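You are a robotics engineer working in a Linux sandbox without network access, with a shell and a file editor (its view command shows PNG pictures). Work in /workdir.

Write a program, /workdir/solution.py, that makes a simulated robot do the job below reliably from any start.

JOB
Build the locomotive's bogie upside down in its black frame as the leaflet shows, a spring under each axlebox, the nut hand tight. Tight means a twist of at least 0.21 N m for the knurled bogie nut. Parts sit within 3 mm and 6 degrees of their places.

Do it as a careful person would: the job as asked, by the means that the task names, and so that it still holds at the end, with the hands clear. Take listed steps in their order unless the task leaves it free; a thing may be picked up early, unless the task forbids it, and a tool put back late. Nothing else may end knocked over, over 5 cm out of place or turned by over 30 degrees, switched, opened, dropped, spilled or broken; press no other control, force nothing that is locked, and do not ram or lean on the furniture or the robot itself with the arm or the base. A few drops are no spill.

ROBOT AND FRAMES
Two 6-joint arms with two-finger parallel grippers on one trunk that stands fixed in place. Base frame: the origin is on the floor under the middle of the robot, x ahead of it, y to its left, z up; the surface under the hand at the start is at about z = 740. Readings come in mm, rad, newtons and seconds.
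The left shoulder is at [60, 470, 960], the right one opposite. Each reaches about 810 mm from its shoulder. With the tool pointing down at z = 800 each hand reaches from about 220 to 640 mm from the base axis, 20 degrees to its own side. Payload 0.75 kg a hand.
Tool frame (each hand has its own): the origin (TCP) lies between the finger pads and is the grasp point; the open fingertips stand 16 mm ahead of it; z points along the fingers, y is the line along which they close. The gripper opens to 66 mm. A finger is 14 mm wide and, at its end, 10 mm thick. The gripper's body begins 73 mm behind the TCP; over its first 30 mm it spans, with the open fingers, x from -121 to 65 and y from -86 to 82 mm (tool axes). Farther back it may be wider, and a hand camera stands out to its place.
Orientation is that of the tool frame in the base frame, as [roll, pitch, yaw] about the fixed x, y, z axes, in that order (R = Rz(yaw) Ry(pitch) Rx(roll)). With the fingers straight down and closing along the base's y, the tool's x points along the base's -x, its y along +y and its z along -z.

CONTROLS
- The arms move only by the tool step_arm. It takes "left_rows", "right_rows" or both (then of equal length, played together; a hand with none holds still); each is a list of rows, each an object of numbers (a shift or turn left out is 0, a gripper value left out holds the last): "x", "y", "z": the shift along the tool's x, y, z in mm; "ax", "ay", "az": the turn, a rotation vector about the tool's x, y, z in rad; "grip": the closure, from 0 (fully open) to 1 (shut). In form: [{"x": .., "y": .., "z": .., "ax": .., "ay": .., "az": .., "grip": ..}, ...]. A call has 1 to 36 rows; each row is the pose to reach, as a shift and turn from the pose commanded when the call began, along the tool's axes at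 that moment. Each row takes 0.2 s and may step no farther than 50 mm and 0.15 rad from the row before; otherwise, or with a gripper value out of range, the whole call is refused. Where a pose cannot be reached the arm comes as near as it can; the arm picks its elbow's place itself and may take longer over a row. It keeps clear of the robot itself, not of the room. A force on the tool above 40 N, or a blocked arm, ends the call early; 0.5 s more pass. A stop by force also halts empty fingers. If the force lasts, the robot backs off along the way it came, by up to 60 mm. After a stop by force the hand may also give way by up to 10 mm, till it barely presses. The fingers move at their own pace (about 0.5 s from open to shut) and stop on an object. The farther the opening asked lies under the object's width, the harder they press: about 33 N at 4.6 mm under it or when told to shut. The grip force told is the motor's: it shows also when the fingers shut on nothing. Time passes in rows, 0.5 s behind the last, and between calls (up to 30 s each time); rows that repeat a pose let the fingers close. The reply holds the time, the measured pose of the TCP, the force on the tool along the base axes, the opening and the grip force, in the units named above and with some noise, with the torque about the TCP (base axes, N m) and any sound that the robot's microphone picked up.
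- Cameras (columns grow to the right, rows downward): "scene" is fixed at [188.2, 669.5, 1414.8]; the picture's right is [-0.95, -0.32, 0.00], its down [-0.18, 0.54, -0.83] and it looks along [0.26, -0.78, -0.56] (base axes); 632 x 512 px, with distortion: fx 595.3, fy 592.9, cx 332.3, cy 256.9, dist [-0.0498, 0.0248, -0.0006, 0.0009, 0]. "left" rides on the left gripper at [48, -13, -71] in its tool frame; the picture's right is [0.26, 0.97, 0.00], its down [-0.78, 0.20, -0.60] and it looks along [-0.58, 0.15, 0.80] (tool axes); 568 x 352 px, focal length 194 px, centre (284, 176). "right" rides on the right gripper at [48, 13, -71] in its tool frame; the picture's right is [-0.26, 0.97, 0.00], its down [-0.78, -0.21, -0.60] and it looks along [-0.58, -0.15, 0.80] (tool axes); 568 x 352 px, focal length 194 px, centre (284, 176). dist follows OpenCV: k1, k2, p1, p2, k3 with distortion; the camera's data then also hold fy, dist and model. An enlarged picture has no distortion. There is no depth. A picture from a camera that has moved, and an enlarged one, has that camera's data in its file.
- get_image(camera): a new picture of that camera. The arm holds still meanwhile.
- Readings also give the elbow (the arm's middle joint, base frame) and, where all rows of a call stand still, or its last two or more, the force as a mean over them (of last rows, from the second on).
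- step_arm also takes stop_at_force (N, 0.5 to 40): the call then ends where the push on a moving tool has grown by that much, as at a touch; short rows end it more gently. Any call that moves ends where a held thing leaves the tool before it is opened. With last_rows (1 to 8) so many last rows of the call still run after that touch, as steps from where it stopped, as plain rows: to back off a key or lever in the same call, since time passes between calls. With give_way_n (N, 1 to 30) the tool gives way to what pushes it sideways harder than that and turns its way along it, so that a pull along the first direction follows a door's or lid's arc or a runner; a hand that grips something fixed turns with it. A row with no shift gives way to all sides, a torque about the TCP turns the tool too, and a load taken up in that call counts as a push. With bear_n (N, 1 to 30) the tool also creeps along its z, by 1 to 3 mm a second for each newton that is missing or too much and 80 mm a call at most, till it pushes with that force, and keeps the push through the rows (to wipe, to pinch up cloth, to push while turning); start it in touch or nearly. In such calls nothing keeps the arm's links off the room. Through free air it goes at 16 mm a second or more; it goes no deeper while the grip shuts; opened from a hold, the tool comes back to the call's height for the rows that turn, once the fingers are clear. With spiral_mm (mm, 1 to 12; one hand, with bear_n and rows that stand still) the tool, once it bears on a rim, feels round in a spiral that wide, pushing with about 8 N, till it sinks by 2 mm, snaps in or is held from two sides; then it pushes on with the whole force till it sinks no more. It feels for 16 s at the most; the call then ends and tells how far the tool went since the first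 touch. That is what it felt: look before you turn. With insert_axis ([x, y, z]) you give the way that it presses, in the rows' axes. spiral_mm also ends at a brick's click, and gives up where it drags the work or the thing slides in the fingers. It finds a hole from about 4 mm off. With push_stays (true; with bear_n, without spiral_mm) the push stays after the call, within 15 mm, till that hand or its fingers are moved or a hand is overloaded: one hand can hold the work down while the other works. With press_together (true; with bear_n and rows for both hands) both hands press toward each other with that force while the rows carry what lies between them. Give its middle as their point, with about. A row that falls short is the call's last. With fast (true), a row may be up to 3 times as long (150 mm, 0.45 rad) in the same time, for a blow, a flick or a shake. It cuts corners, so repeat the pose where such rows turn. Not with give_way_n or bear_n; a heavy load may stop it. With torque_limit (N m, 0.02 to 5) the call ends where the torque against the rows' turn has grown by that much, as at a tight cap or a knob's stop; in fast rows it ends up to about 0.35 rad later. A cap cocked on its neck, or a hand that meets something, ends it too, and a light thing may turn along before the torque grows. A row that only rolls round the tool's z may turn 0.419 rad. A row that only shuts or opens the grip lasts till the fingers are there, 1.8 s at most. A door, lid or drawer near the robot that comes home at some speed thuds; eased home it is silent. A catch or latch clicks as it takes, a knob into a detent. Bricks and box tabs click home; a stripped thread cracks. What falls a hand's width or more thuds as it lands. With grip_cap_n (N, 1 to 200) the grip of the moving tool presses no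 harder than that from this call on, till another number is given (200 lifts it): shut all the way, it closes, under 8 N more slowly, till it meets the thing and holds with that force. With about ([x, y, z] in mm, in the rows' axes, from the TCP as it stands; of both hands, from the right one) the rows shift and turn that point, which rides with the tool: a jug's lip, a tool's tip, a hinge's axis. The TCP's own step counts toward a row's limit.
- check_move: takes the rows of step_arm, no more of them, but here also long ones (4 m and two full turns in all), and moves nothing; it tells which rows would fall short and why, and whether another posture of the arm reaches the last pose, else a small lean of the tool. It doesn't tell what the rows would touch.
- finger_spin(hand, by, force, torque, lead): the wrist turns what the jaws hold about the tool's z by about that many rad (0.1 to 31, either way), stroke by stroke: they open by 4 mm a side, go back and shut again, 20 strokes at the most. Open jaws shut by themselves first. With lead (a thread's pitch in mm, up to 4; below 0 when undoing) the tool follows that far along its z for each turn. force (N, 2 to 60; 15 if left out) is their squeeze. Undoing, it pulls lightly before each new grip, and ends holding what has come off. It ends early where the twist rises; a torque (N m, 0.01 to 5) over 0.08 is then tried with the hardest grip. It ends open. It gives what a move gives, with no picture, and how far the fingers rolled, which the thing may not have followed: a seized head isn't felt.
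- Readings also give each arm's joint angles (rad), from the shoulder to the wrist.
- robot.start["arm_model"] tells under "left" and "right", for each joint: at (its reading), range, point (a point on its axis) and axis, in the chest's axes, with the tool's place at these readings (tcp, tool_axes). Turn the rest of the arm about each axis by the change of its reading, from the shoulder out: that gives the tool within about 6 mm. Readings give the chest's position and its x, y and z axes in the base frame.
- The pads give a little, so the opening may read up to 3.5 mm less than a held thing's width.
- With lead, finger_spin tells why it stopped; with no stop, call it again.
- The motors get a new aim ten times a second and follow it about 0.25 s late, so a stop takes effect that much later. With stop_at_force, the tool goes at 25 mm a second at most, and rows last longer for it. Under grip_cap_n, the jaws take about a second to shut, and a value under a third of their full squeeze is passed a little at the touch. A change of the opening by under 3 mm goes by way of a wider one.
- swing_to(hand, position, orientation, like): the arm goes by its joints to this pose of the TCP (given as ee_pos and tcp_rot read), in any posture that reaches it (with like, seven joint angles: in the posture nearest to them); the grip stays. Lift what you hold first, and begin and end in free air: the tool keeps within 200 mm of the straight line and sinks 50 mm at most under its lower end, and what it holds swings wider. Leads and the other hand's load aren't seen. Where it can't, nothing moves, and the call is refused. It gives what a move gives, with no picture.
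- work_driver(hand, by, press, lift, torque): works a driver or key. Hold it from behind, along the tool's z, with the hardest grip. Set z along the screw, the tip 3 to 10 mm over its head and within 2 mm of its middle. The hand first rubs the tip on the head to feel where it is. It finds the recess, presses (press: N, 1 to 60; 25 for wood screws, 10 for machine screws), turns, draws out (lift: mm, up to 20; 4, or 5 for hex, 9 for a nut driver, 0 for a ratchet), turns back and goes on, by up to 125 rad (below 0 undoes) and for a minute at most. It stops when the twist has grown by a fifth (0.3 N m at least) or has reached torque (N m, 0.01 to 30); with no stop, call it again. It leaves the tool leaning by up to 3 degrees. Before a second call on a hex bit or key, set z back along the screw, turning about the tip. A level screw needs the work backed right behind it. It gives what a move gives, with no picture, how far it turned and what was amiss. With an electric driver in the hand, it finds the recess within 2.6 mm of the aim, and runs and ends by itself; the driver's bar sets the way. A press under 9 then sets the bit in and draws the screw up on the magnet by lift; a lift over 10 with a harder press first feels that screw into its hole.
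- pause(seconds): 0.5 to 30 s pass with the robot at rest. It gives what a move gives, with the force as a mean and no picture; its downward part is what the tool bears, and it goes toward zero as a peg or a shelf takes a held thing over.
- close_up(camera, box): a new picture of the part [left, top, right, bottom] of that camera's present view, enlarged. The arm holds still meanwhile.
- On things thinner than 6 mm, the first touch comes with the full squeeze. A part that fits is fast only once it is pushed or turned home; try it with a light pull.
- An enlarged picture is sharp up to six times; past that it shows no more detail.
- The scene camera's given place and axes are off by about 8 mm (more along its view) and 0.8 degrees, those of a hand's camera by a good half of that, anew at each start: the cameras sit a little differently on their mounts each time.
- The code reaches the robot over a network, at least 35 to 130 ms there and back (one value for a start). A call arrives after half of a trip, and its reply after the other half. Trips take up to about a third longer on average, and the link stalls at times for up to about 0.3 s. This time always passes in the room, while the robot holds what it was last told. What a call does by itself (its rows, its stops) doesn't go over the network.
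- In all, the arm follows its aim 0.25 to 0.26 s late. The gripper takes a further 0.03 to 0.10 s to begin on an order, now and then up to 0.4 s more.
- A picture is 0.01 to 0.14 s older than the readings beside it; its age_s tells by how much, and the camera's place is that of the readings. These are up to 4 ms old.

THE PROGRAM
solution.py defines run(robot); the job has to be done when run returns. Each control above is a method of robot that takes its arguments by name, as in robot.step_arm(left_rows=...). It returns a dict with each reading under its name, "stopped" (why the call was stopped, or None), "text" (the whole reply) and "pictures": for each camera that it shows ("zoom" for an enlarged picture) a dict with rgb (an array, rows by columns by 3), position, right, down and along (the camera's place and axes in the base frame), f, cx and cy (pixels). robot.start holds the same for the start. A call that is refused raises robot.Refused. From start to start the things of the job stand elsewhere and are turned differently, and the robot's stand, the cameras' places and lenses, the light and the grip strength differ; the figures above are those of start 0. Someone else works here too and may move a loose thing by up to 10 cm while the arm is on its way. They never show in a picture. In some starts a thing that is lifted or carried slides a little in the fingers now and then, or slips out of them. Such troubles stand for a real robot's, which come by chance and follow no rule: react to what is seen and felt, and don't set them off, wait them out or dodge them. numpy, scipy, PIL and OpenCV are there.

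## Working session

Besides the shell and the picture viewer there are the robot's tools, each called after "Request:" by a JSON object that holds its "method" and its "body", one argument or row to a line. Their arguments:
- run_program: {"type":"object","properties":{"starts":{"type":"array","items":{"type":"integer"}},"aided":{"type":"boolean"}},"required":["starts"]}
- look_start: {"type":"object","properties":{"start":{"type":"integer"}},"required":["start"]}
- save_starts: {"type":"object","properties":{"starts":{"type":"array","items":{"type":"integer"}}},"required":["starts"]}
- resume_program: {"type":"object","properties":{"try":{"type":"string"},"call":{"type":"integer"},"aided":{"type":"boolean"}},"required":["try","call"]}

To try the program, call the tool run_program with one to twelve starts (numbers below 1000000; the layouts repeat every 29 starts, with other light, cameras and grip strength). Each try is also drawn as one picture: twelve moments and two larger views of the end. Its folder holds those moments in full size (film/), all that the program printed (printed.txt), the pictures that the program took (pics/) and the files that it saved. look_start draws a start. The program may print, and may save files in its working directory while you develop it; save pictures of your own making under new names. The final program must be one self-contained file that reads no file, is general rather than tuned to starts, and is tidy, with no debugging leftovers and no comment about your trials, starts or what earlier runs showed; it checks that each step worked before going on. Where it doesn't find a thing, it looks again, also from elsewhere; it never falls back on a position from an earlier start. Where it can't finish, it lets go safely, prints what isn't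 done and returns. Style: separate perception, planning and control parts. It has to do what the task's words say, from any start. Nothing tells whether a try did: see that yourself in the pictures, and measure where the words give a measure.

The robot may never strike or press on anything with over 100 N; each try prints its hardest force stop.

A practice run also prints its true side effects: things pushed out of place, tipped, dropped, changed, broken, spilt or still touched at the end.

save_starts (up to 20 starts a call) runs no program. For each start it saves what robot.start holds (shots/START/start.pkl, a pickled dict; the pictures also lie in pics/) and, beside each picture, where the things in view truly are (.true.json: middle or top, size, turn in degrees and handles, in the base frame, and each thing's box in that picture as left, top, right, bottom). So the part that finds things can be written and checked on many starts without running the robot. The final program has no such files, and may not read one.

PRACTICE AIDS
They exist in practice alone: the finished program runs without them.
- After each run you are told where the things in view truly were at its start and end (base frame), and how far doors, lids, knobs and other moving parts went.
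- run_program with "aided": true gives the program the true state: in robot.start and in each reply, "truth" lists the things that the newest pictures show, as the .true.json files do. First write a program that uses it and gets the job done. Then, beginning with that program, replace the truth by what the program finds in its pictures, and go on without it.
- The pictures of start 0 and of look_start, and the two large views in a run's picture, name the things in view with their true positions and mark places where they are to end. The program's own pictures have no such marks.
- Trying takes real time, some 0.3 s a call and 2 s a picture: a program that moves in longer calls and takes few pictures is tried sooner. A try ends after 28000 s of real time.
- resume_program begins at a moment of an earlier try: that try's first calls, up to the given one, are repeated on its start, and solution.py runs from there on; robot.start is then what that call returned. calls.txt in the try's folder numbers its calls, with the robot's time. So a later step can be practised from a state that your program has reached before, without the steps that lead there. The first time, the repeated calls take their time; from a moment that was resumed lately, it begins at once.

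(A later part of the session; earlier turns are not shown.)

View /tmp/a.png

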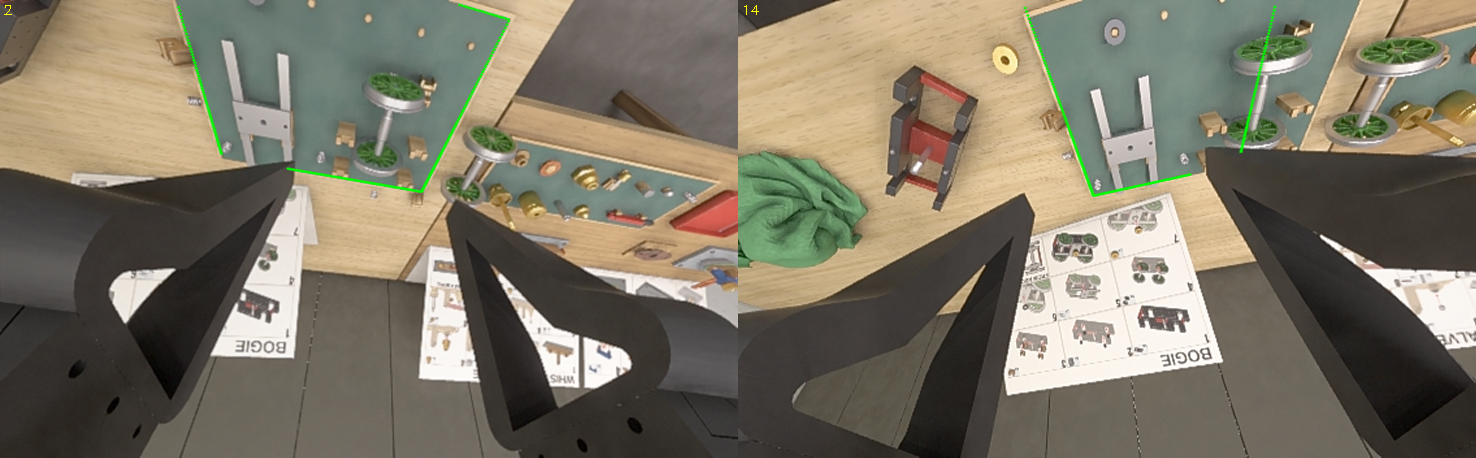

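```bash
cd /workdir; cat src/i_job.py
```

```text
# ======================================================================================
# Control: the job
# ======================================================================================

STROKE, MOST_ATTEMPTS = 2.6, 27
RUNNING_TWIST, HARD_TWIST, PROOF_TWIST = 0.18, 0.38, (0.22, 0.26)
SEATED = {SPRING: 0.4, AXLEBOX: 0.42, WHEEL_SET: 0.45, KEEP_PLATE: 0.55, WASHER: 0.6, NUT: 0.6}
MOST_TILT = {SPRING: 6.0, AXLEBOX: 6.0, WHEEL_SET: 1.3, KEEP_PLATE: 3.0, WASHER: 6.0}
FEELING_ROUND = [(0, 0), (0, 0), (1.5, 0), (-1.5, 0), (0, 1.5), (0, -1.5)]
WHEEL_DRIFT = 0.55  # how far the loaded hand gives way along its x while a wheel set goes in


class Job(Bench):
    """Builds the bogie step by step, looking before and after each."""

    def __init__(self, robot):
        super().__init__(robot)
        self.seats, self.planner, self.setbacks = seats_in_order(), None, 0

    def empty_seats(self):
        return [seat for seat in self.seats if not seat.part]

    def build(self):
        """Work on the first empty seat till none is left, or till one has taken too many attempts."""
        if not self.planner:
            self.get_to_know()
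            self.planner = Planner(self.stock, self.left, self.right)
        upset = False
        while self.empty_seats():
            seat = self.empty_seats()[0]
            if not seat.attempts: checkpoint(self)  # DEV
            seat.attempts += 1
            if seat.attempts > MOST_ATTEMPTS:
                raise Trouble(f"the {seat.kind.name} could not be fitted")
            try:
                if upset:
                    self.recover()
                upset = False
                self.work_on(seat)
            except Trouble as trouble:
                log("TROUBLE", trouble)  # DEV
                if seat.attempts < 6: checkpoint(self, "trouble")  # DEV
                upset = True

    def work_on(self, seat):
        """Make one move that brings a part to the seat or nearer to it."""
        move = self.choose(seat)
        if not move:
            log("DEAD END", seat.kind.name)  # DEV
            seat.attempts += MOST_ATTEMPTS // 3
            self.stock.parts = [part for part in self.stock.parts if part.seat or part.kind is not seat.kind]
            return
        log("PLAN", move.part.kind.name, move.arm.side, "seat" if move.seat else "table", "askew" * move.askew, move.start[:3, 3], move.goal[:3, 3], "cost %.2f" % move.cost, "lean", np.degrees(lean_of(np.array([move.pick, move.goal @ move.grasp]))), move.width, move.opening, move.release, inverse(move.grasp)[:3, 3], "t", move.arm.reply["time_s"], "cpu", cpu())  # DEV
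        if move.part.kind in (FRAME, PARTS_BOARD):
            return self.drag(move)
        if move.part.seat:
            log("UNDO")  # DEV
            move.part.seat.part = move.part.seat = None
        astray = self.stock.in_frame(move.part)
        if move.seat and seat.kind in LARGE and not self.preview(move):
            return
        try:
            if not self.pick_up(move):
                return
            if move.seat:
                self.insert(move)
            else:
                self.put_down(move)
        except Stopped:
            self.planner.mishaps.append(move.goal @ move.grasp if self.move else move.pick)
            raise
        if astray and move.part.kind is WHEEL_SET:
            for under in self.stock.of(AXLEBOX):
                if under.seat and norm((under.middle - move.start[:3, 3])[:2]) < 75:
                    self.inspect(self.right, under, under.seat)

    def choose(self, seat):
        """The next move for the seat, or None; what is needed for it and not known is searched for."""
        stock = self.stock
        if FRAME in stock.missing() or not any(part.kind is seat.kind for part in stock.loose()):
            self.search(lambda: {FRAME, seat.kind} & set(stock.missing()), None)
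        return None if FRAME in stock.missing() else self.planner.next_move(seat)

    # ---- taking ----

    def lose(self, part):
        """Forget the part's place, and search for it from there."""
        log("LOST", part.kind.name, part.middle)  # DEV
        self.stock.parts.remove(part)
        self.search(lambda: part.kind in self.stock.missing(), part.middle)

    def sight(self, arm, part):
        """Look at the part from where the hand is; tells whether it is there."""
        view = arm.look(part.surroundings)
        fit = self.stock.refit(part, view)
        log("  sight", fit.score, fit.flat, fit.pose[:3, 3], fit.pose[:3, 3] - part.middle, truth_near(part, self))  # DEV
        note_fit(view, part.kind, fit)  # DEV
        change = difference(aligned(part.kind, fit.pose, part.pose), part.pose)
        unmoved = norm(change[:3]) < 4 and norm(change[3:]) < rad(10) and not part.misses
        seen = fit.score > SURE[part.kind] - 0.07 or unmoved and fit.score > SEATED[part.kind]
        if seen:
            part.pose = fit.pose
        return seen

    def take_hold(self, move):
        """Go down on the part and close the fingers; tells whether they hold it, and backs off if not."""
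        arm = move.arm
        arm.open_to(move.opening)
        arm.follow([arm.chain.within_reach(tool) for tool in
                    line(arm.tool, backed(move.pick, APPROACH)) + line(backed(move.pick, APPROACH), backed(move.pick, 9))])
        above = arm.ease(move.pick[:3, 3], aside=0.9, stride=5.0)
        if above < 5:
            arm.open_to(0)
        log("  grip", above, arm.gap, move.width, difference(arm.tool, move.pick) * np.r_[1, 1, 1, 57, 57, 57])  # DEV
        if above < 5 and move.is_held():
            return True
        self.planner.mishaps.append(move.pick)
        arm.open_to(move.opening)
        arm.go_straight(backed(arm.tool, APPROACH))
        return False

    def drag(self, move):
        """Draw the frame or the board a little aside, and see where it has come to lie."""
        arm, kind, shift = move.arm, move.part.kind, (move.goal - move.start)[:3, 3]
        arm.open_to(move.opening + 12)
        if kind is PARTS_BOARD:
            self.sight_board(arm)
            move.start = move.part.pose = self.stock.ground.board
        self.travel(arm, arm.chain.within_reach(hover_over(kind, move.pick)))
        if kind is FRAME and not self.sight_frame(arm):
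            return self.find_frame(arm)
        move.start = move.part.pose
        if not self.take_hold(move):
            return
        made = arm.pull(shift)
        log("  DRAGGED", kind.name, shift, made)  # DEV
        self.planner.dragged[kind] = self.planner.dragged[kind] + made
        self.stock.relocate(kind, shifted(move.start, made))
        arm.open_to(move.opening)
        arm.go_straight(raised(backed(arm.tool, APPROACH), 24), 50)
        if kind is FRAME:
            self.find_frame(arm)
        else:
            self.sight_board(arm)

    def pick_up(self, move):
        """Take the part as planned; tells whether that could be done."""
        arm, part, kind = move.arm, move.part, move.part.kind
        arm.open_to(min(OPENING, move.opening + 12))
        self.travel(arm, arm.chain.within_reach(hover_over(kind, move.pick)))
        if not self.sight(arm, part):
            if not (self.face([arm], part.middle, 170, without=part) and self.sight(arm, part)):
                self.lose(part)
                return False
            self.travel(arm, arm.chain.within_reach(hover_over(kind, move.pick)))
        if not self.planner.adapt(move):
            return False
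        if not self.take_hold(move):
            part.misses += 1
            if self.stock.ground.beyond_board(part.middle) < 30:
                self.sight_board(arm)
            if part.misses == 3:
                self.lose(part)
            return False
        off = inverse(move.start) @ arm.tool
        move.grasp = shifted(move.grasp, (off[:3, 3] - move.grasp[:3, 3]) @ move.grasp[:3, [0, 2]] @ move.grasp[:3, [0, 2]].T)
        self.move, self.setbacks = move, 0
        try:
            arm.bear(kind.weight)
            if kind in LARGE:
                arm.heave(10)
            else:
                arm.go_straight(raised(arm.tool, 12), 40)
        except Trouble:
            self.planner.mishaps.append(move.pick)
            self.leave_here(move)
            return False
        return True

    def check_hold(self, move):
        """Look at the part in the hand and note how it is held."""
        arm, part = move.arm, move.part
        self.feel_hold(move)
        view = arm.look(part.box)
        fit = fit_held(part.kind, view, move.grasp)
        log("  held", fit.score, fit.count, difference(inverse(view.tool) @ fit.pose, inverse(move.grasp)) * np.r_[1, 1, 1, 57, 57, 57], truth_held(part, self, view, fit))  # DEV
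        note_fit(view, part.kind, fit)  # DEV
        if fit.score > 0.4:
            part.pose, move.grasp = fit.pose, inverse(fit.pose) @ view.tool
        return view

    def let_go(self, move):
        arm = move.arm
        arm.bear(0.0)
        move.part.pose, self.move = arm.tool @ inverse(move.grasp), None
        arm.open_to(move.release)

    def leave_here(self, move):
        """Lower the part where the hand is, till something bears it, and let go."""
        log("  LEAVE", move.part.kind.name)  # DEV
        arm, part = move.arm, move.part
        self.feel_hold(move)
        room, points = self.stock.room(part), apply(part.pose, part.kind.shape.vertices)
        height = (points[:, 2] - np.maximum(at(room.tops, points), room.ground.level(points))).min()
        with contextlib.suppress(Stopped):
            if height > 12:
                arm.go_straight(raised(arm.tool, 10 - height), 40)
            arm.ease(arm.tool[:3, 3] - 14 * EZ, aside=5.0)
        move.release, part.misses = move.opening, part.misses + 1
        self.let_go(move)
        arm.go_straight(backed(arm.tool, APPROACH), 50)

    def put_down(self, move):
        arm, part = move.arm, move.part
        self.travel(arm, raised(move.goal @ move.grasp, 25))
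        if not move.askew:
            self.check_hold(move)
        goal = move.goal @ move.grasp
        goal = raised(goal, max(0.0, 0.8 - self.stock.room().height(goal[None], move.release)[0]))
        arm.go_straight(raised(goal, 9))
        arm.ease(goal[:3, 3], aside=3.0, above=0.7, stride=4.5)
        self.let_go(move)
        part.pose, part.misses = levelled(part.kind, part.pose), 0
        part.pose = raised(part.pose, -self.stock.ground.float_of(*part.body))
        arm.go_straight(raised(backed(arm.tool, 10), 14), 50)

    # ---- fitting ----

    def find_frame(self, arm):
        """Look for the frame from higher up, and then from other sides."""
        stock, eyes = self.stock, []
        self.travel(arm, arm.chain.within_reach(raised(arm.tool, TABLE + 240 - arm.tool[2, 3])))
        for _ in range(4):
            view = arm.look()
            fit = stock.refit_frame([view])
            if fit.score < SURE[FRAME]:
                fit = stock.hunt_frame(view)
            log("  hunt", fit.score, fit.count, difference(fit.pose, stock.frame.pose) * np.r_[1, 1, 1, 57, 57, 57])  # DEV
            note_fit(view, FRAME, fit)  # DEV
            if fit.score > SURE[FRAME] and fit.count > 300:
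                return stock.move_frame(fit.pose)
            eyes.append(view.eye)
            self.face([arm], stock.frame.middle, 330, shunned=eyes)
        raise Trouble("the frame was not found")

    def preview(self, move):
        """Measure the frame from where a large part, which may hide it, is to be held.

        Tells whether the move still suits the frame.
        """
        arm, before = move.arm, self.stock.frame.pose
        arm.open_to(move.width)
        self.travel(arm, arm.chain.within_reach(raised(move.goal @ move.grasp, move.seat.clear + 9)))
        if not self.sight_frame(arm):
            self.find_frame(arm)
            return False
        move.goal = self.stock.frame.pose @ inverse(before) @ move.goal
        return norm(difference(self.stock.frame.pose, before) * TRAVEL_OF_RIM) < 15

    def follow_frame(self, move, *zoomed):
        """Look for the frame under the held part; tells whether it was seen without leaving the place.

        What shows past the keep plate, and at times past a wheel, only serves to confirm the preview.
        """
        arm, kind, frame = move.arm, move.part.kind, self.stock.frame
        if kind is not KEEP_PLATE and self.sight_frame(arm, *zoomed):
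            return True
        if kind in SMALL:
            self.find_frame(arm)
            return False
        fit = self.stock.fit_bogie(frame.pose, [arm.look()], (7, 5, 3, 2))
        log("  frame?", fit.score, fit.count, difference(fit.pose, frame.pose) * np.r_[1, 1, 1, 57, 57, 57])  # DEV
        if fit.count > 60 and (fit.score < 0.38 or norm(difference(fit.pose, frame.pose)[:2]) > 6):
            self.planner.mishaps.append(move.goal @ move.grasp)
            raise Trouble("the frame does not show where it was")
        return True

    def reach_frame(self, move):
        """Bring the part high over its seat; if the frame or the hold has changed much, plan the placing anew."""
        arm, stock, before, grasp = move.arm, self.stock, self.stock.frame.pose, move.grasp
        in_frame = inverse(before) @ move.goal
        self.travel(arm, arm.chain.within_reach(raised(move.goal @ move.grasp, move.seat.clear + 34 - move.seat.drop)))
        self.check_hold(move)
        self.follow_frame(move)
        slip = difference(inverse(move.grasp), inverse(grasp))
        if norm(difference(stock.frame.pose, before) * TRAVEL_OF_RIM) > 15 or norm(slip[:3]) > 2.5 or norm(slip[3:]) > rad(4):
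            anew = self.planner.into_frame(move.part, move.start, move.seat, held=move)
            log("  anew", anew and anew.cost)  # DEV
            if not anew:
                raise Trouble(f"the {move.part.kind.name} needs another grasp")
            in_frame, move.release = inverse(stock.frame.pose) @ anew.goal, anew.release
        return raised(in_frame, -move.seat.drop)

    def line_up(self, move, in_frame):
        """Hold the part over its seat, by the pictures; returns the tool's pose with the part seated."""
        arm, seat = move.arm, move.seat
        for _ in range(5):
            hover = arm.chain.within_reach(raised(self.stock.frame.pose @ in_frame @ move.grasp, seat.clear + 9))
            way = difference(hover, arm.tool)
            if norm(way[:2]) > 12 or norm(way[3:]) > rad(15):
                self.travel(arm, hover)
            else:
                arm.go_straight(hover)
            if self.follow_frame(move, self.check_hold(move)):
                goal = self.stock.frame.pose @ in_frame @ move.grasp
                off = difference(arm.tool, raised(goal, seat.clear + 9))
                if norm(off[:2]) < 4.5 and -4 < off[2] < 10 and norm(off[3:]) < rad(1.8):
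                    return goal
        raise Trouble(f"the {move.part.kind.name} could not be lined up")

    def lower(self, arm, goal, seat):
        """Take the part down till it is to be let go, or till something bars the way."""
        point = goal[:3, 3]
        if arm.tool[2, 3] - point[2] > seat.entry + 16:
            arm.go_straight(raised(goal, seat.entry + 11), 40)
        arm.ease(point + (seat.entry + 3) * EZ, aside=0.5, above=1.5)
        height = max(seat.entry - 5.5, seat.drop)
        if arm.ease(point + height * EZ, aside=2.0, above=1.2, stride=4.5) > 2.5:
            return
        while height > seat.drop + 8:
            height -= 7
            arm.go_straight(raised(goal, height), GENTLE, trust=0.2)
            if arm.tool[2, 3] - point[2] > height + 4.5:
                return
        arm.ease(point + (seat.drop + 0.3) * EZ, aside=2.5, stride=4.5)

    def insert(self, move):
        arm, part, seat = move.arm, move.part, move.seat
        in_frame = self.reach_frame(move)
        chaos(self, move)  # DEV
        for x, y in FEELING_ROUND:
            goal = shifted(self.line_up(move, in_frame), self.stock.frame.pose[:3, :3] @ (x, y, 0))
            goal = shifted(goal, -WHEEL_DRIFT * (part.kind is WHEEL_SET) * goal[:3, 0])
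            self.lower(arm, goal, seat)
            if arm.tool[2, 3] - goal[2, 3] < seat.guided:
                log("  down", arm.tool[2, 3] - goal[2, 3])  # DEV
                break
            log("  BARRED", arm.tool[2, 3] - goal[2, 3])  # DEV
            arm.go_straight(raised(arm.tool, goal[2, 3] + seat.clear + 9 - arm.tool[2, 3]), 40)
        else:
            raise Trouble(f"the {part.kind.name} does not go in")
        if part.kind is NUT:
            checkpoint(self, "nut")  # DEV
            self.screw_on(move)
        self.let_go(move)
        arm.go_straight(raised(arm.tool, seat.clear + 12), 50)
        if part.kind is not NUT:
            self.inspect(arm, part, seat)

    def press_home(self, wheel_set):
        """Press on the axle, in case an axlebox under it has stuck in its slot."""
        arm, tool = self.right, self.planner.pressing(wheel_set)
        if tool is not None:
            arm.open_to(0)
            self.travel(arm, raised(tool, 35))
            arm.go_straight(raised(tool, 14), 40)
            above = arm.ease(tool[:3, 3] - 2 * EZ, aside=1.5)
            log("  PRESSED", above, arm.reply["right_force"])  # DEV
            arm.go_straight(raised(tool, 35), 40)
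            arm.open_to(45)

    def unhook(self, wheel_set):
        """Free a hub that hangs on an axlebox: take most of the slant out of the axle, and push it toward that hub."""
        move, uphill = self.planner.gripping(wheel_set), wheel_set.pose[:3, 2] * np.sign(wheel_set.pose[2, 2])
        if move:
            arm, hub = move.arm, pose(wheel_set.middle + 40 * uphill)
            arm.open_to(move.opening)
            self.travel(arm, arm.chain.within_reach(hover_over(WHEEL_SET, move.pick)))
            if self.take_hold(move):
                arm.bear(WHEEL_SET.weight)
                arm.go_straight(hub @ pose(rotation=turn(0.65 * uphill[2] * np.cross(EZ, uphill))) @ inverse(hub) @ arm.tool, GENTLE, trust=0)
                log("  LEVELLED", arm.tool[:3, 3] - move.pick[:3, 3], np.degrees(difference(arm.tool, move.pick)[3:]), arm.reply["right_force"])  # DEV
                arm.shove(uphill * (1, 1, 0), 4.0)
                arm.bear(0.0)
                arm.open_to(move.opening)
                arm.go_straight(hover_over(WHEEL_SET, arm.tool), 50)
            arm.open_to(45)

    def inspect(self, arm, part, seat):
        """Look, from several sides if need be, whether the part sits in its seat; if not, it stays loose.

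        A wheel set that shows askew is helped home between the looks.
        """
        stock, eyes, fits = self.stock, [], []
        seat.part = part.seat = None
        arm.open_to(45)
        for _ in range(4 if part.kind is WHEEL_SET else 3):
            if part.kind is WHEEL_SET and fits and fits[-1].score > SEATED[WHEEL_SET]:
                part.pose = fits[-1].pose
                (self.unhook if abs(part.pose[2, 2]) > math.sin(rad(5)) else self.press_home)(part)
                eyes, fits = [], []
            part.pose = stock.frame.pose @ seat.pose
            self.face([arm], part.middle, 150 if part.kind in SMALL else 200, without=part, shunned=eyes)
            if not self.sight_frame(arm):
                self.find_frame(arm)
                continue
            part.pose = stock.frame.pose @ seat.pose
            view = arm.look(part.box)
            fit = stock.fit_seated(part, view)
            off = difference(fit.pose, part.pose)
            log("  SEATED", part.kind.name, fit.score, fit.count, off * np.r_[1, 1, 1, 57, 57, 57], truth_near(part, self))  # DEV
            note_fit(view, part.kind, fit)  # DEV
            in_place = norm(off[:2]) < 3 and abs(off[2]) < 3.5 and abs(off[5]) < rad(6 if part.kind in SMALL else 3.5)
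            if fit.score > SEATED[part.kind] and in_place and norm(off[3:5]) < rad(MOST_TILT[part.kind]):
                seat.part, part.seat = part, seat
                return
            eyes.append(view.eye)
            fits.append(fit)
        log("  UNSEATED")  # DEV
        best = max(fits, key=lambda fit: fit.score, default=None)
        if best and best.score > SEATED[part.kind]:
            part.pose = best.pose
        else:
            self.lose(part)

    # ---- the nut ----

    def twist(self, arm, angle, step, limit):
        """Turn the wrist on; tells whether the twist rose to the limit."""
        try:
            arm.roll(angle, step, torque_limit=limit)
        except Stopped as stop:
            log("  stroke STOP", "torque" in str(stop), limit, arm.read[5], arm.reply[arm.side + "_torque"], arm.gap)  # DEV
            return "torque" in str(stop)
        log("  stroke", limit, arm.read[5], arm.reply[arm.side + "_torque"], arm.gap, arm.reply[arm.side + "_grip_force"])  # DEV
        return False

    def grip_anew(self, move):
        """Open, turn the wrist back, and close on the nut where it now shows; tells whether that is far down."""
        arm, nut = move.arm, move.part
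        for _ in range(4):
            try:
                arm.open_to(max(move.release, move.width + 7))
                arm.roll(-STROKE - arm.read[5])
                fit = self.stock.fit_seated(nut, arm.look(nut.box))
                log("  nut", fit.score, fit.pose[:3, 3] - nut.middle, apply(inverse(self.stock.frame.pose), fit.pose[:3, 3]), truth_near(nut, self), nut_turn())  # DEV
                if fit.score > SEATED[NUT]:
                    nut.pose = pose(fit.pose[:3, 3], nut.pose[:3, :3])
                arm.ease(nut.middle + norm(move.grasp[:3, 3]) * EZ, aside=0.6, above=1.2)
                arm.open_to(0)
            except Stopped:
                continue
            if move.is_held():
                return nut.middle[2] - self.stock.frame.middle[2] < move.seat.position[2] + 3
        self.stock.parts.remove(nut)
        raise Trouble("the nut is not on its stud")

    def screw_on(self, move):
        """Run the nut down with strokes of the wrist, pull it tight, and prove that with a new grip.

        From here on the nut is not a thing to be carried: it would take the whole bogie along.
        """
        arm, nut, seat = move.arm, move.part, move.seat
        proof = float(np.clip(0.0135 * arm.reply[arm.side + "_grip_force"], *PROOF_TWIST))
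        self.feel_hold(move)
        self.move, move.grasp = None, pose(move.grasp[2, 3] * EZ, move.grasp[:3, :3])
        self.grip_anew(move)
        for stroke in range(20):
            met = self.twist(arm, STROKE - arm.read[5], 0.25, RUNNING_TWIST)
            if self.grip_anew(move) and met or stroke > 11:
                self.twist(arm, 1.05, 0.03, HARD_TWIST)
                if self.grip_anew(move) and self.twist(arm, 0.6, 0.03, proof):
                    seat.part, nut.seat = nut, seat
                    measure_tightness(self, move)  # DEV
                    return
                self.grip_anew(move)
        seat.attempts = MOST_ATTEMPTS
        raise Trouble("the nut does not get tight")

    # ---- when things go wrong ----

    def free_hands(self):
        """Put down what is held, and draw back from the table; returns the part that has left the fingers, if any."""
        move = self.move
        if move and move.is_held():
            self.setbacks += 1
            if self.setbacks > 2:
                return self.leave_here(move)
            move.arm.go_straight(raised(move.arm.tool, 25), 40)
            self.move = self.planner.setting_aside(move)
            return self.put_down(self.move)
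        for arm in (self.left, self.right):
            arm.bear(0.0)
            if arm.tool[2, 3] < TABLE + 150:
                arm.open_to(arm.gap + 8)
                arm.go_straight(raised(backed(arm.tool, 10), 20), 50)
        self.move = None
        return move and move.part

    def recover(self):
        lost = self.free_hands()
        if lost:
            self.lose(lost)

    def withdraw(self):
        """Leave the work with empty hands, and take them well away from it."""
        for _ in range(6):
            try:
                self.free_hands()
                for arm in (self.right, self.left):
                    self.park(arm)
                return
            except Trouble as trouble:
                print("While withdrawing:", trouble)


def run(robot):
    job = Job(robot)
    try:
        job.build()
        print("The bogie is built and its nut is tight.")
    except (Trouble, robot.Refused) as trouble:
        print(f"Not done: {trouble}. Still to be fitted:", ", ".join(seat.kind.name for seat in job.empty_seats()))
        log("END", trouble)  # DEV
    finally:
        job.withdraw()
        log("FINISHED t", job.right.reply["time_s"], "cpu", cpu())  # DEV
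```

```bash
cd /workdir; sed -n 1,330p src/f_task.py
```

```text
# ======================================================================================
# Planning: how to take a part, and where to put it
# ======================================================================================

def contacts(a, b, across=(0 * EX,)):
    return np.vstack([np.linspace(a, b, 11) + shift for shift in across])


def holds_of(kind):
    """The ways to pinch the kind: middle, closing axis, width, where the pads touch it (from the
    middle), the share of that to be covered, the depths in the hand to try, and a cost."""
    end_ring = circle(1.0, 12)
    if kind is SPRING:
        return [(0 * EZ, EY, 11.7, contacts(-6.5 * EZ, 6.5 * EZ), 0.6, (10, 11.5, 13, 14, 15), 0),
                (0 * EZ, EZ, 14.0, 5 * end_ring, 0.6, (10, 12, 14), 0.3)]
    if kind is AXLEBOX:
        upright = (-10 * EZ, 10 * EZ)
        return [(0 * EZ, EY, 18.6, contacts(*upright, (-5 * EX, 0 * EX, 5 * EX)), 0.5, (8, 11, 14, 17, 20), 0),
                (0 * EZ, EX, 30.0, contacts(*upright, (-8 * EY, 8 * EY)), 0.25, (7, 10, 13, 16, 19), 0.3)] + [
                (0 * EZ, side * EZ, 22.0, contacts(-8 * EY, 8 * EY, (-7 * EX, 7 * EX)), 0.3, (9, 12), 1.5) for side in (1, -1)]
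    if kind is WASHER:
        return [(0 * EZ, EY, 22.6, contacts(-1.5 * EZ, 1.5 * EZ), 0.9, (11, 12.3, 13.6, 14.6), 0)]
    if kind is NUT:
        return [(3 * EZ, EY, 27.8, contacts(-5.5 * EZ, 5.5 * EZ), 0.85, (5, 8, 10, 12, 14), 0)] + [
            (0 * EZ, side * EZ, 18.0, 7 * end_ring, 0.5, (6, 9, 12), 0.3) for side in (1, -1)]
    if kind is WHEEL_SET:
        return [(z * EZ, EY, 13.0, contacts(-4 * EZ, 4 * EZ), 0.6, (6,), 0.06 * abs(z)) for z in (0, 7)] + [
            (vec(31, 0, 47.5), side * EZ, 11.0, contacts(-4 * EX, 4 * EX), 0.6, (2,), 3.0) for side in (1, -1)]
    if kind is KEEP_PLATE:
        return [(y * EY, EX, 44.0, contacts(-3.5 * EZ, 3.5 * EZ), 0.9, (8, 10.5, 13), 0.04 * abs(y)) for y in (0, 8, -8)] + [
            (vec(x, 30, -2.3), side * EY, 12.0, contacts(-4 * EX, 4 * EX), 0.6, (9, 12, 14.5), 1 + 0.02 * abs(x))
            for x in (-45, -35, 35, 45) for side in (1, -1)]
    if kind is FRAME:
        return [(vec(x, 30, 42), side * EY, 11.8, contacts(-4 * EZ, 4 * EZ), 0.6, (4,), 0.01 * abs(x))
                for x in (-38, -25, 25, 38) for side in (1, -1)]
    return [(vec(x, y, 13), closing, 7.0, contacts(-2 * EZ, 2 * EZ), 0.4, (14.2,), 0.01 * abs(y))
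            for x, y in PEGS for closing in circle(1.0, 12)]


@functools.lru_cache(maxsize=None)
def grasps_of(kind):
    """All grasps of the kind: the tool's poses in the part's axes, the widths and the costs."""
    tools, widths, costs = [], [], []
    for middle, closing, width, touched, wanted, depths, cost in holds_of(kind):
        first = unit(np.cross(closing, EX if abs(closing[0]) < 0.5 else EY))
        for angle in np.radians(np.arange(0, 360, 7.5)):
            along = turn(angle * closing) @ first
            axes = np.c_[np.cross(closing, along), closing, along]
            for aside, depth in itertools.product((0, 2.5, -2.5, 4.5, -4.5, 6.5, -6.5) if kind in SMALL else (0,), depths):
                x, _, z = (touched @ axes + (aside, 0, depth)).T
                covered = np.clip(np.minimum(7 - np.abs(x), TIP - z) / 4, 0, 1).mean() / wanted
                if covered > 0.2:
                    tools.append(pose(middle - axes @ (aside, 0, depth), axes))
                    widths.append(width)
                    costs.append(cost + 0.06 * abs(aside) + 0.01 * depth + 3 * max(0.0, 1 - covered) ** 2)
    tools = (kind.twins[:, None] @ np.array(tools)).reshape(-1, 4, 4)
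    distinct = np.unique(tools[:, :3].reshape(-1, 12).round(2) + 0.0, axis=0, return_index=True)[1]
    return tools[distinct], np.take(widths, distinct, mode="wrap"), np.take(costs, distinct, mode="wrap")


def lies_lengthwise(kind, place):
    """Whether it is a small part that, as it lies, has to be met from a certain side."""
    return kind in SMALL and kind.rests[kind.rest_of(place)[0]][1] > 0


def skewed_grasps(kind, place):
    """Grasps that meet the lying part askew. They will do to bring it nearer, but not to turn or fit it."""
    grasps, widths, costs = grasps_of(kind)
    up, skews = kind.rest_of(place)[1], np.radians((-30, -20, -10, 10, 20, 30))
    level = np.abs(grasps[:, :3, 1] @ up) < 0.3
    return (np.concatenate([pose(rotation=turn(skew * up)) @ grasps[level] for skew in skews]),
            np.concatenate([widths[level] + kind.shape.radius * abs(skew) for skew in skews]),
            np.concatenate([costs[level] + 1 + 4 * abs(skew) for skew in skews]))


def squared(kind, place):
    """The same pose, a round part being spun so that its y axis lies level."""
    if len(kind.twins) == len(TWOFOLD):
        return place
    axis = place[:3, 2]
    level = unit(np.cross(axis, EZ if abs(axis[2]) < 0.999 else EX))
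    return pose(place[:3, 3], np.c_[np.cross(level, axis), level, axis])


def aligned(kind, place, like):
    """The same pose, as the twin that is turned least from the other pose."""
    twins = place @ kind.twins
    place = twins[np.einsum("nij,ij->n", twins[:, :3, :3], like[:3, :3]).argmax()]
    if len(kind.twins) == len(TWOFOLD):
        return place
    return pose(place[:3, 3], swing(like[:3, 2], place[:3, 2]) @ like[:3, :3])


def stances(kind, rest):
    """The part's orientations in that rest, but for turns about the vertical."""
    turned = pose(rotation=kind.lying(kind.rests[rest][0], 0)) @ kind.twins
    return turned[np.unique(turned[:, 2, :3].round(3) + 0.0, axis=0, return_index=True)[1]]


@functools.lru_cache(maxsize=None)
def underside(kind, rest):
    """Points on the part's lower side, as it lies in that rest on the origin."""
    place = stances(kind, rest)[0]
    box = apply(place, kind.shape.box_corners)
    axes = [np.linspace(a, b, 2 + int((b - a) / step)) for a, b, step in zip(box.min(0), box.max(0), (8, 8, 3))]
    points = np.stack(np.meshgrid(*axes), -1).reshape(-1, 3)
    points = points[kind.shape.distance(apply(inverse(place), points)) < 2.5]
    return points[np.unique(points[:, :2], axis=0, return_index=True)[1]] - box[:, 2].min() * EZ


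def lean_of(tools):
    return np.arccos(np.clip(-tools[..., 2, 2], -1, 1))


def posture_cost(chain, tools, weight=0.0):
    """Prefers an upright hand clear of the robot's body, joints clear of their limits and an elbow that is well bent."""
    q = chain.joints(tools)
    slack = np.minimum(q - JOINT_LOW, JOINT_HIGH - q).min(-1)
    wrist, off_platform = tools[..., :2, 3] - HAND * tools[..., :2, 2], platform_gap(tools)
    possible = (slack > 0.02) & (np.linalg.norm(wrist, axis=-1) > 235) & (wrist[..., 0] > 190) & (off_platform > 6)
    cost = 1.5 * lean_of(tools) ** 2 + 3 * np.maximum(0.15 - slack, 0) + 0.02 * np.abs(q[..., 5]) + 0.15 * q[..., 3] ** 2
    cost += 0.1 * np.maximum(26 - off_platform, 0)
    cost += (0.4 + 0.1 * weight) * (np.maximum(false_force(q, weight) - 23, 0) / 6) ** 2
    excess = overload(q, weight) + 0.1
    return np.where(possible, cost + (excess > 0) * (0.8 + 0.5 * excess), np.inf)


def crowding(clearance, least):
    cost = 6 / np.maximum(clearance, 1.0) ** 2 - 6 / FAR ** 2 + 6 * np.maximum(1 - clearance, 0)
    return np.where(clearance > least, cost, np.inf)


def cheapest(costs, count):
    """The indices of the lowest finite costs."""
    order = np.argpartition(costs, min(count, len(costs) - 1))[:count]
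    return order[np.isfinite(costs[order])]


def sorts_of(poses, millimetres):
    """One pose of each sort, as indices, and the sort of each pose; within a sort, they are so near to each other."""
    keys = np.c_[poses[:, :3, :3].reshape(-1, 9) * 10, poses[:, :3, 3] / millimetres].round() + 0.0
    _, typical, sort = np.unique(keys, True, True, axis=0)
    return typical, sort.ravel()


class Seat:
    """A place in the frame: a part's pose there, and how far above it the part first meets the frame
    (clear), has to be in line (entry), would slide home by itself (guided) and is to be let go (drop)."""

    def __init__(self, kind, position, clear, entry, guided, drop=0.0):
        self.kind, self.position = kind, vec(*position)
        self.clear, self.entry, self.guided, self.drop = clear, entry, guided, drop
        self.yaws = {WHEEL_SET: (90, 270), WASHER: range(0, 360, 45), NUT: range(0, 360, 45)}.get(kind, (0, 180))
        self.pose = pose(position, kind.lying(kind.rests[0][0], rad(self.yaws[0])))
        self.part, self.attempts = None, 0


def seats_in_order():
    return ([Seat(SPRING, (x, y, 21), 38, 7, 3.1) for x, y in SLOTS] + [Seat(AXLEBOX, (x, y, 39), 24, 24, 13) for x, y in SLOTS]
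            + [Seat(WHEEL_SET, (x, 0, 41.3), 50, 16.3, 11.6, 8.5) for x in (60, -60)]
            + [Seat(KEEP_PLATE, (0, 0, 56), 31, 26, 3.1), Seat(WASHER, (0, 0, 62), 18, 18, 10, 4.5), Seat(NUT, (0, 0, 73), 14, 14, 10.1, 7)])


class Move:
    """One pick and place: the tool's pose in the part's axes, and the part's pose where it is let go."""

    def __init__(self, arm, part, start, grasp, width, openings, goal, seat, cost):
        self.arm, self.part, self.start, self.grasp, self.width = arm, part, start, grasp, width
        self.opening, self.release = openings
        self.goal, self.seat, self.cost = goal, seat, cost
        self.site, self.askew = None, False

    @property
    def pick(self):
        return self.start @ self.grasp

    def is_held(self):
        return self.width - 4.5 - 0.55 * self.askew * self.part.kind.shape.radius < self.arm.gap < self.width + 2.5


APPROACH, MOST_LEAN = 18.0, rad(53)


def hover_over(kind, tools):
    return raised(backed(tools, APPROACH), 24 if kind in SMALL else 50)


class Planner:
    """Chooses arm, grasp and placing for the parts, with a stop on the way where one move won't do."""

    STOP_COST, ROLLING_COST, GOOD_COST, POOR_COST = 1.2, 1.2, 2.2, 9.2
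    ROOM_TO_TAKE, ROOM_TO_LEAVE = -0.3, 1.0
    DRAGS, MOST_DRAG = np.vstack([circle(15, 12), circle(29, 12)]), 33.0

    def __init__(self, stock, left, right):
        self.stock, self.left, self.right = stock, left, right
        self.mishaps, self.dragged = [], {FRAME: 0 * EX, PARTS_BOARD: 0 * EX}

    def pose_cost(self, arm, tools, kind):
        """The cost of the postures, and of being like those in which something went wrong."""
        costs = posture_cost(arm.chain, tools, kind.weight)
        for failed in self.mishaps:
            alike = (tools[..., :3, :3] * failed[:3, :3]).sum((-1, -2)) > 2.9
            costs += 2.5 * alike * (np.linalg.norm(tools[..., :3, 3] - failed[:3, 3], axis=-1) < 30)
        return costs

    def placing_cost(self, arm, tools, kind, seat):
        """The same, but a seat needs a shoulder that can still lift its load."""
        strain = np.maximum(overload(arm.chain.joints(tools), kind.weight) + 0.1, 0) if seat else 0
        return self.pose_cost(arm, tools, kind) + 8 * strain

    def picks(self, arm, kind, start, others, askew):
        """The grasps that the arm reaches above the ground and whose pads are free, with their widths and first costs."""
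        grasps, widths, costs = skewed_grasps(kind, start) if askew else grasps_of(kind)
        keep = grasps[:, :3, 2] @ start[2, :3] < -math.cos(MOST_LEAN)
        keep[keep] = others.clearance(start @ grasps[keep], widths[keep] + 4.6, PAD_CORNERS) > self.ROOM_TO_TAKE
        grasps, widths, costs = grasps[keep], widths[keep], costs[keep]
        height = others.height(start @ grasps, widths + 8)
        costs = costs + self.pose_cost(arm, start @ grasps, kind) + 0.2 * np.maximum(3 - height, 0)
        keep = np.isfinite(costs) & (height > 0.4)
        return grasps[keep], widths[keep], costs[keep]

    def taking(self, arm, kind, tools, widths, room, others):
        """The cost of what stands near each pick, and the opening that leaves most room."""
        openings = np.minimum(widths[:, None] + 2 * vec(7, 4, 2.3), OPENING)
        clear = np.array([room.clearance(tools, gaps, FINGER_SKIN) for gaps in openings.T])
        opening = openings[np.arange(len(tools)), (clear + 0.05 * openings.T * (clear > 1.0)).argmax(0)]
        clear, hover = clear.max(0), hover_over(kind, tools)
        good = np.flatnonzero(clear > self.ROOM_TO_TAKE)
        if len(good):
            way = [(room, tools, opening, BODY_SKIN), (room, backed(tools, APPROACH / 2), opening, FINGER_SKIN),
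                   (room, backed(tools, APPROACH), opening, slice(None)), (others, raised(tools, 12), widths, FINGER_SKIN)]
            clear[good] = np.min([clear[good]] + [space.clearance(poses[good], gaps[good], skin) for space, poses, gaps, skin in way], 0)
        reached = arm.chain.slack(np.array([hover, raised(tools, 25)])).min(0) > -0.08
        return np.where(reached, crowding(clear, self.ROOM_TO_TAKE), np.inf), opening

    def leaving(self, arm, kind, tools, widths, room, rise):
        """The cost of what stands near each placing, and the opening to let go with."""
        openings = np.minimum(widths[:, None] + 2 * (vec(10, 4.5) if kind is WHEEL_SET else vec(4.5, 2.5)), OPENING)
        clear = np.array([room.clearance(tools, gaps, FINGER_SKIN) for gaps in openings.T])
        choice = (clear[0] < np.minimum(clear[1], 3.0)).astype(int)
        clear = clear[choice, np.arange(len(tools))]
        good = np.flatnonzero(clear > self.ROOM_TO_LEAVE)
        if len(good):
            clear[good] = np.minimum(clear[good], room.clearance(tools[good], widths[good]))
        reached = arm.chain.slack(raised(tools, rise)) > 0
        return np.where(reached, crowding(clear, self.ROOM_TO_LEAVE) + 0.3 * choice, np.inf), openings[np.arange(len(tools)), choice]

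    def settings(self, kind, grasps, widths, ways, rest, seat):
        """The ways to set the grasped part down about the origin: the grasp's index, the part's pose, a cost."""
        index, way = np.nonzero(lean_of(ways @ grasps[:, None]) < MOST_LEAN + rad(20))
        places, costs = ways[way], np.zeros(len(index))
        if not len(index):
            return index, places, costs
        if kind.rests[rest][1] == 0:
            closing = (places @ grasps[index])[:, :2, 1]
            places[:, :3, :3] = Rotation.from_euler("z", np.arctan2(*closing.T)[:, None]).as_matrix() @ places[:, :3, :3]
        tools = places @ grasps[index]
        if seat:
            keep, costs = lean_of(tools) < rad(40), 2 * lean_of(tools) ** 2
            if kind is NUT:
                aside = np.linalg.norm(tools[:, :2, 3], axis=1)
                keep, costs = (lean_of(tools) < rad(7)) & (aside < 4), 4 * aside
            return index[keep], raised(places[keep], seat.drop), costs[keep]
        steep = np.flatnonzero((lean_of(tools) > rad(25)) & (np.abs(tools[:, 2, 1]) < 0.05) & (kind in SMALL))
        hinges = unit(np.cross(tools[steep, :3, 2], -EZ))
        for tilt in (rad(10), rad(20)) if len(steep) else ():
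            tipped = places[steep]
            tipped[:, :3, :3] = Rotation.from_rotvec(tilt * hinges).as_matrix() @ tipped[:, :3, :3]
            index, places = np.r_[index, index[steep]], np.concatenate([places, tipped])
            costs = np.r_[costs, np.full(len(steep), 12 * tilt ** 2)]
        places = raised(places, -(places[:, 2, :3] @ kind.shape.vertices.T).min(1))
        tools = places @ grasps[index]
        lowest = (hand_points(tools, widths[index] + 9, OUTERMOST)[..., 2] - 2 * SKIN_ROOM[OUTERMOST]).min(1)
        drop = np.maximum(1.0 - lowest, 0)
        keep = (drop < (7 if kind is KEEP_PLATE else 5)) & (lean_of(tools) < MOST_LEAN)
        return index[keep], raised(places, drop)[keep], (costs + 0.4 * drop)[keep]

    def best_move(self, arm, part, start, rest, sites, site_costs, seat=None, held=None, ignoring=(), askew=False):
        """The cheapest move of the part from the start onto one of the sites (level poses), or None.

        Reach is reckoned for all pairs of grasp and site; the room around them only for the most
        promising ones. With held (a move under way), the grasp is given.
        """
        kind, start = part.kind, squared(part.kind, start)
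        others = self.stock.room(part, *ignoring)
        room = others.with_body(kind.shape, start)
        grasps, widths, costs = (held.grasp[None], vec(held.width), vec(0)) if held else self.picks(arm, kind, start, others, askew)
        ways = pose(rotation=levelled(kind, start)[:3, :3])[None] if askew else stances(kind, rest)
        index, places, extra = self.settings(kind, grasps, widths, ways, rest, seat)
        if not len(index) or not len(sites):
            return None
        on_site = places @ grasps[index]
        samples, alike = sorts_of(on_site, 0.2)
        typical, sort = sorts_of(on_site[samples], 0.2 if seat else 40)
        placing = (self.placing_cost(arm, sites @ on_site[samples[typical], None], kind, seat) + site_costs)[sort]
        rise = seat.clear + 8 - seat.drop if seat else 25
        opening, release = np.full(len(grasps), held.opening if held else np.nan), np.full(placing.shape, np.nan)
        for effort in itertools.count():
            picking, unseen = costs[index] + extra, np.isnan(opening[index])
            hoped, checked = picking + placing.min(1)[alike], np.where(np.isnan(release), np.inf, placing)
            known = np.where(unseen, np.inf, picking + checked.min(1)[alike])
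            if known.min() <= hoped.min() + 0.05 * effort or effort > 40:
                break
            if unseen[hoped.argmin()]:
                batch = np.unique(index[cheapest(np.where(unseen, hoped, np.inf), 60 + 12 * effort)])
                more, opening[batch] = self.taking(arm, kind, start @ grasps[batch], widths[batch], room, others)
                costs[batch] += more
            else:
                lead = np.full(len(samples), np.inf)
                np.minimum.at(lead, alike[~unseen], picking[~unseen])
                batch = cheapest(np.where(np.isnan(release), lead[:, None] + placing, np.inf).ravel(), 60 + 12 * effort)
                batch = sample, site = np.unravel_index(batch, placing.shape)
                tools = sites[site] @ on_site[samples[sample]]
                more, release[batch] = self.leaving(arm, kind, tools, widths[index[samples[sample]]], others, rise)
                placing[batch] = self.placing_cost(arm, tools, kind, seat) + site_costs[site] + more
        row = known.argmin()
        if np.isinf(known[row]):
            return None
        chosen, site = index[row], checked[alike[row]].argmin()
        move = Move(arm, part, start, grasps[chosen], widths[chosen], (opening[chosen], release[alike[row], site]),
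                    sites[site] @ places[row], seat, known[row] - 0.8 * site_costs[site])
        move.site, move.askew = sites[site], held.askew if held else askew
        return move

    def into_frame(self, part, start, seat, **options):
        sites = np.array([self.stock.frame.pose @ pose(seat.position, rot_z(rad(yaw))) for yaw in seat.yaws])
        return self.best_move(self.right, part, start, 0, sites, np.zeros(len(sites)), seat, **options)
```

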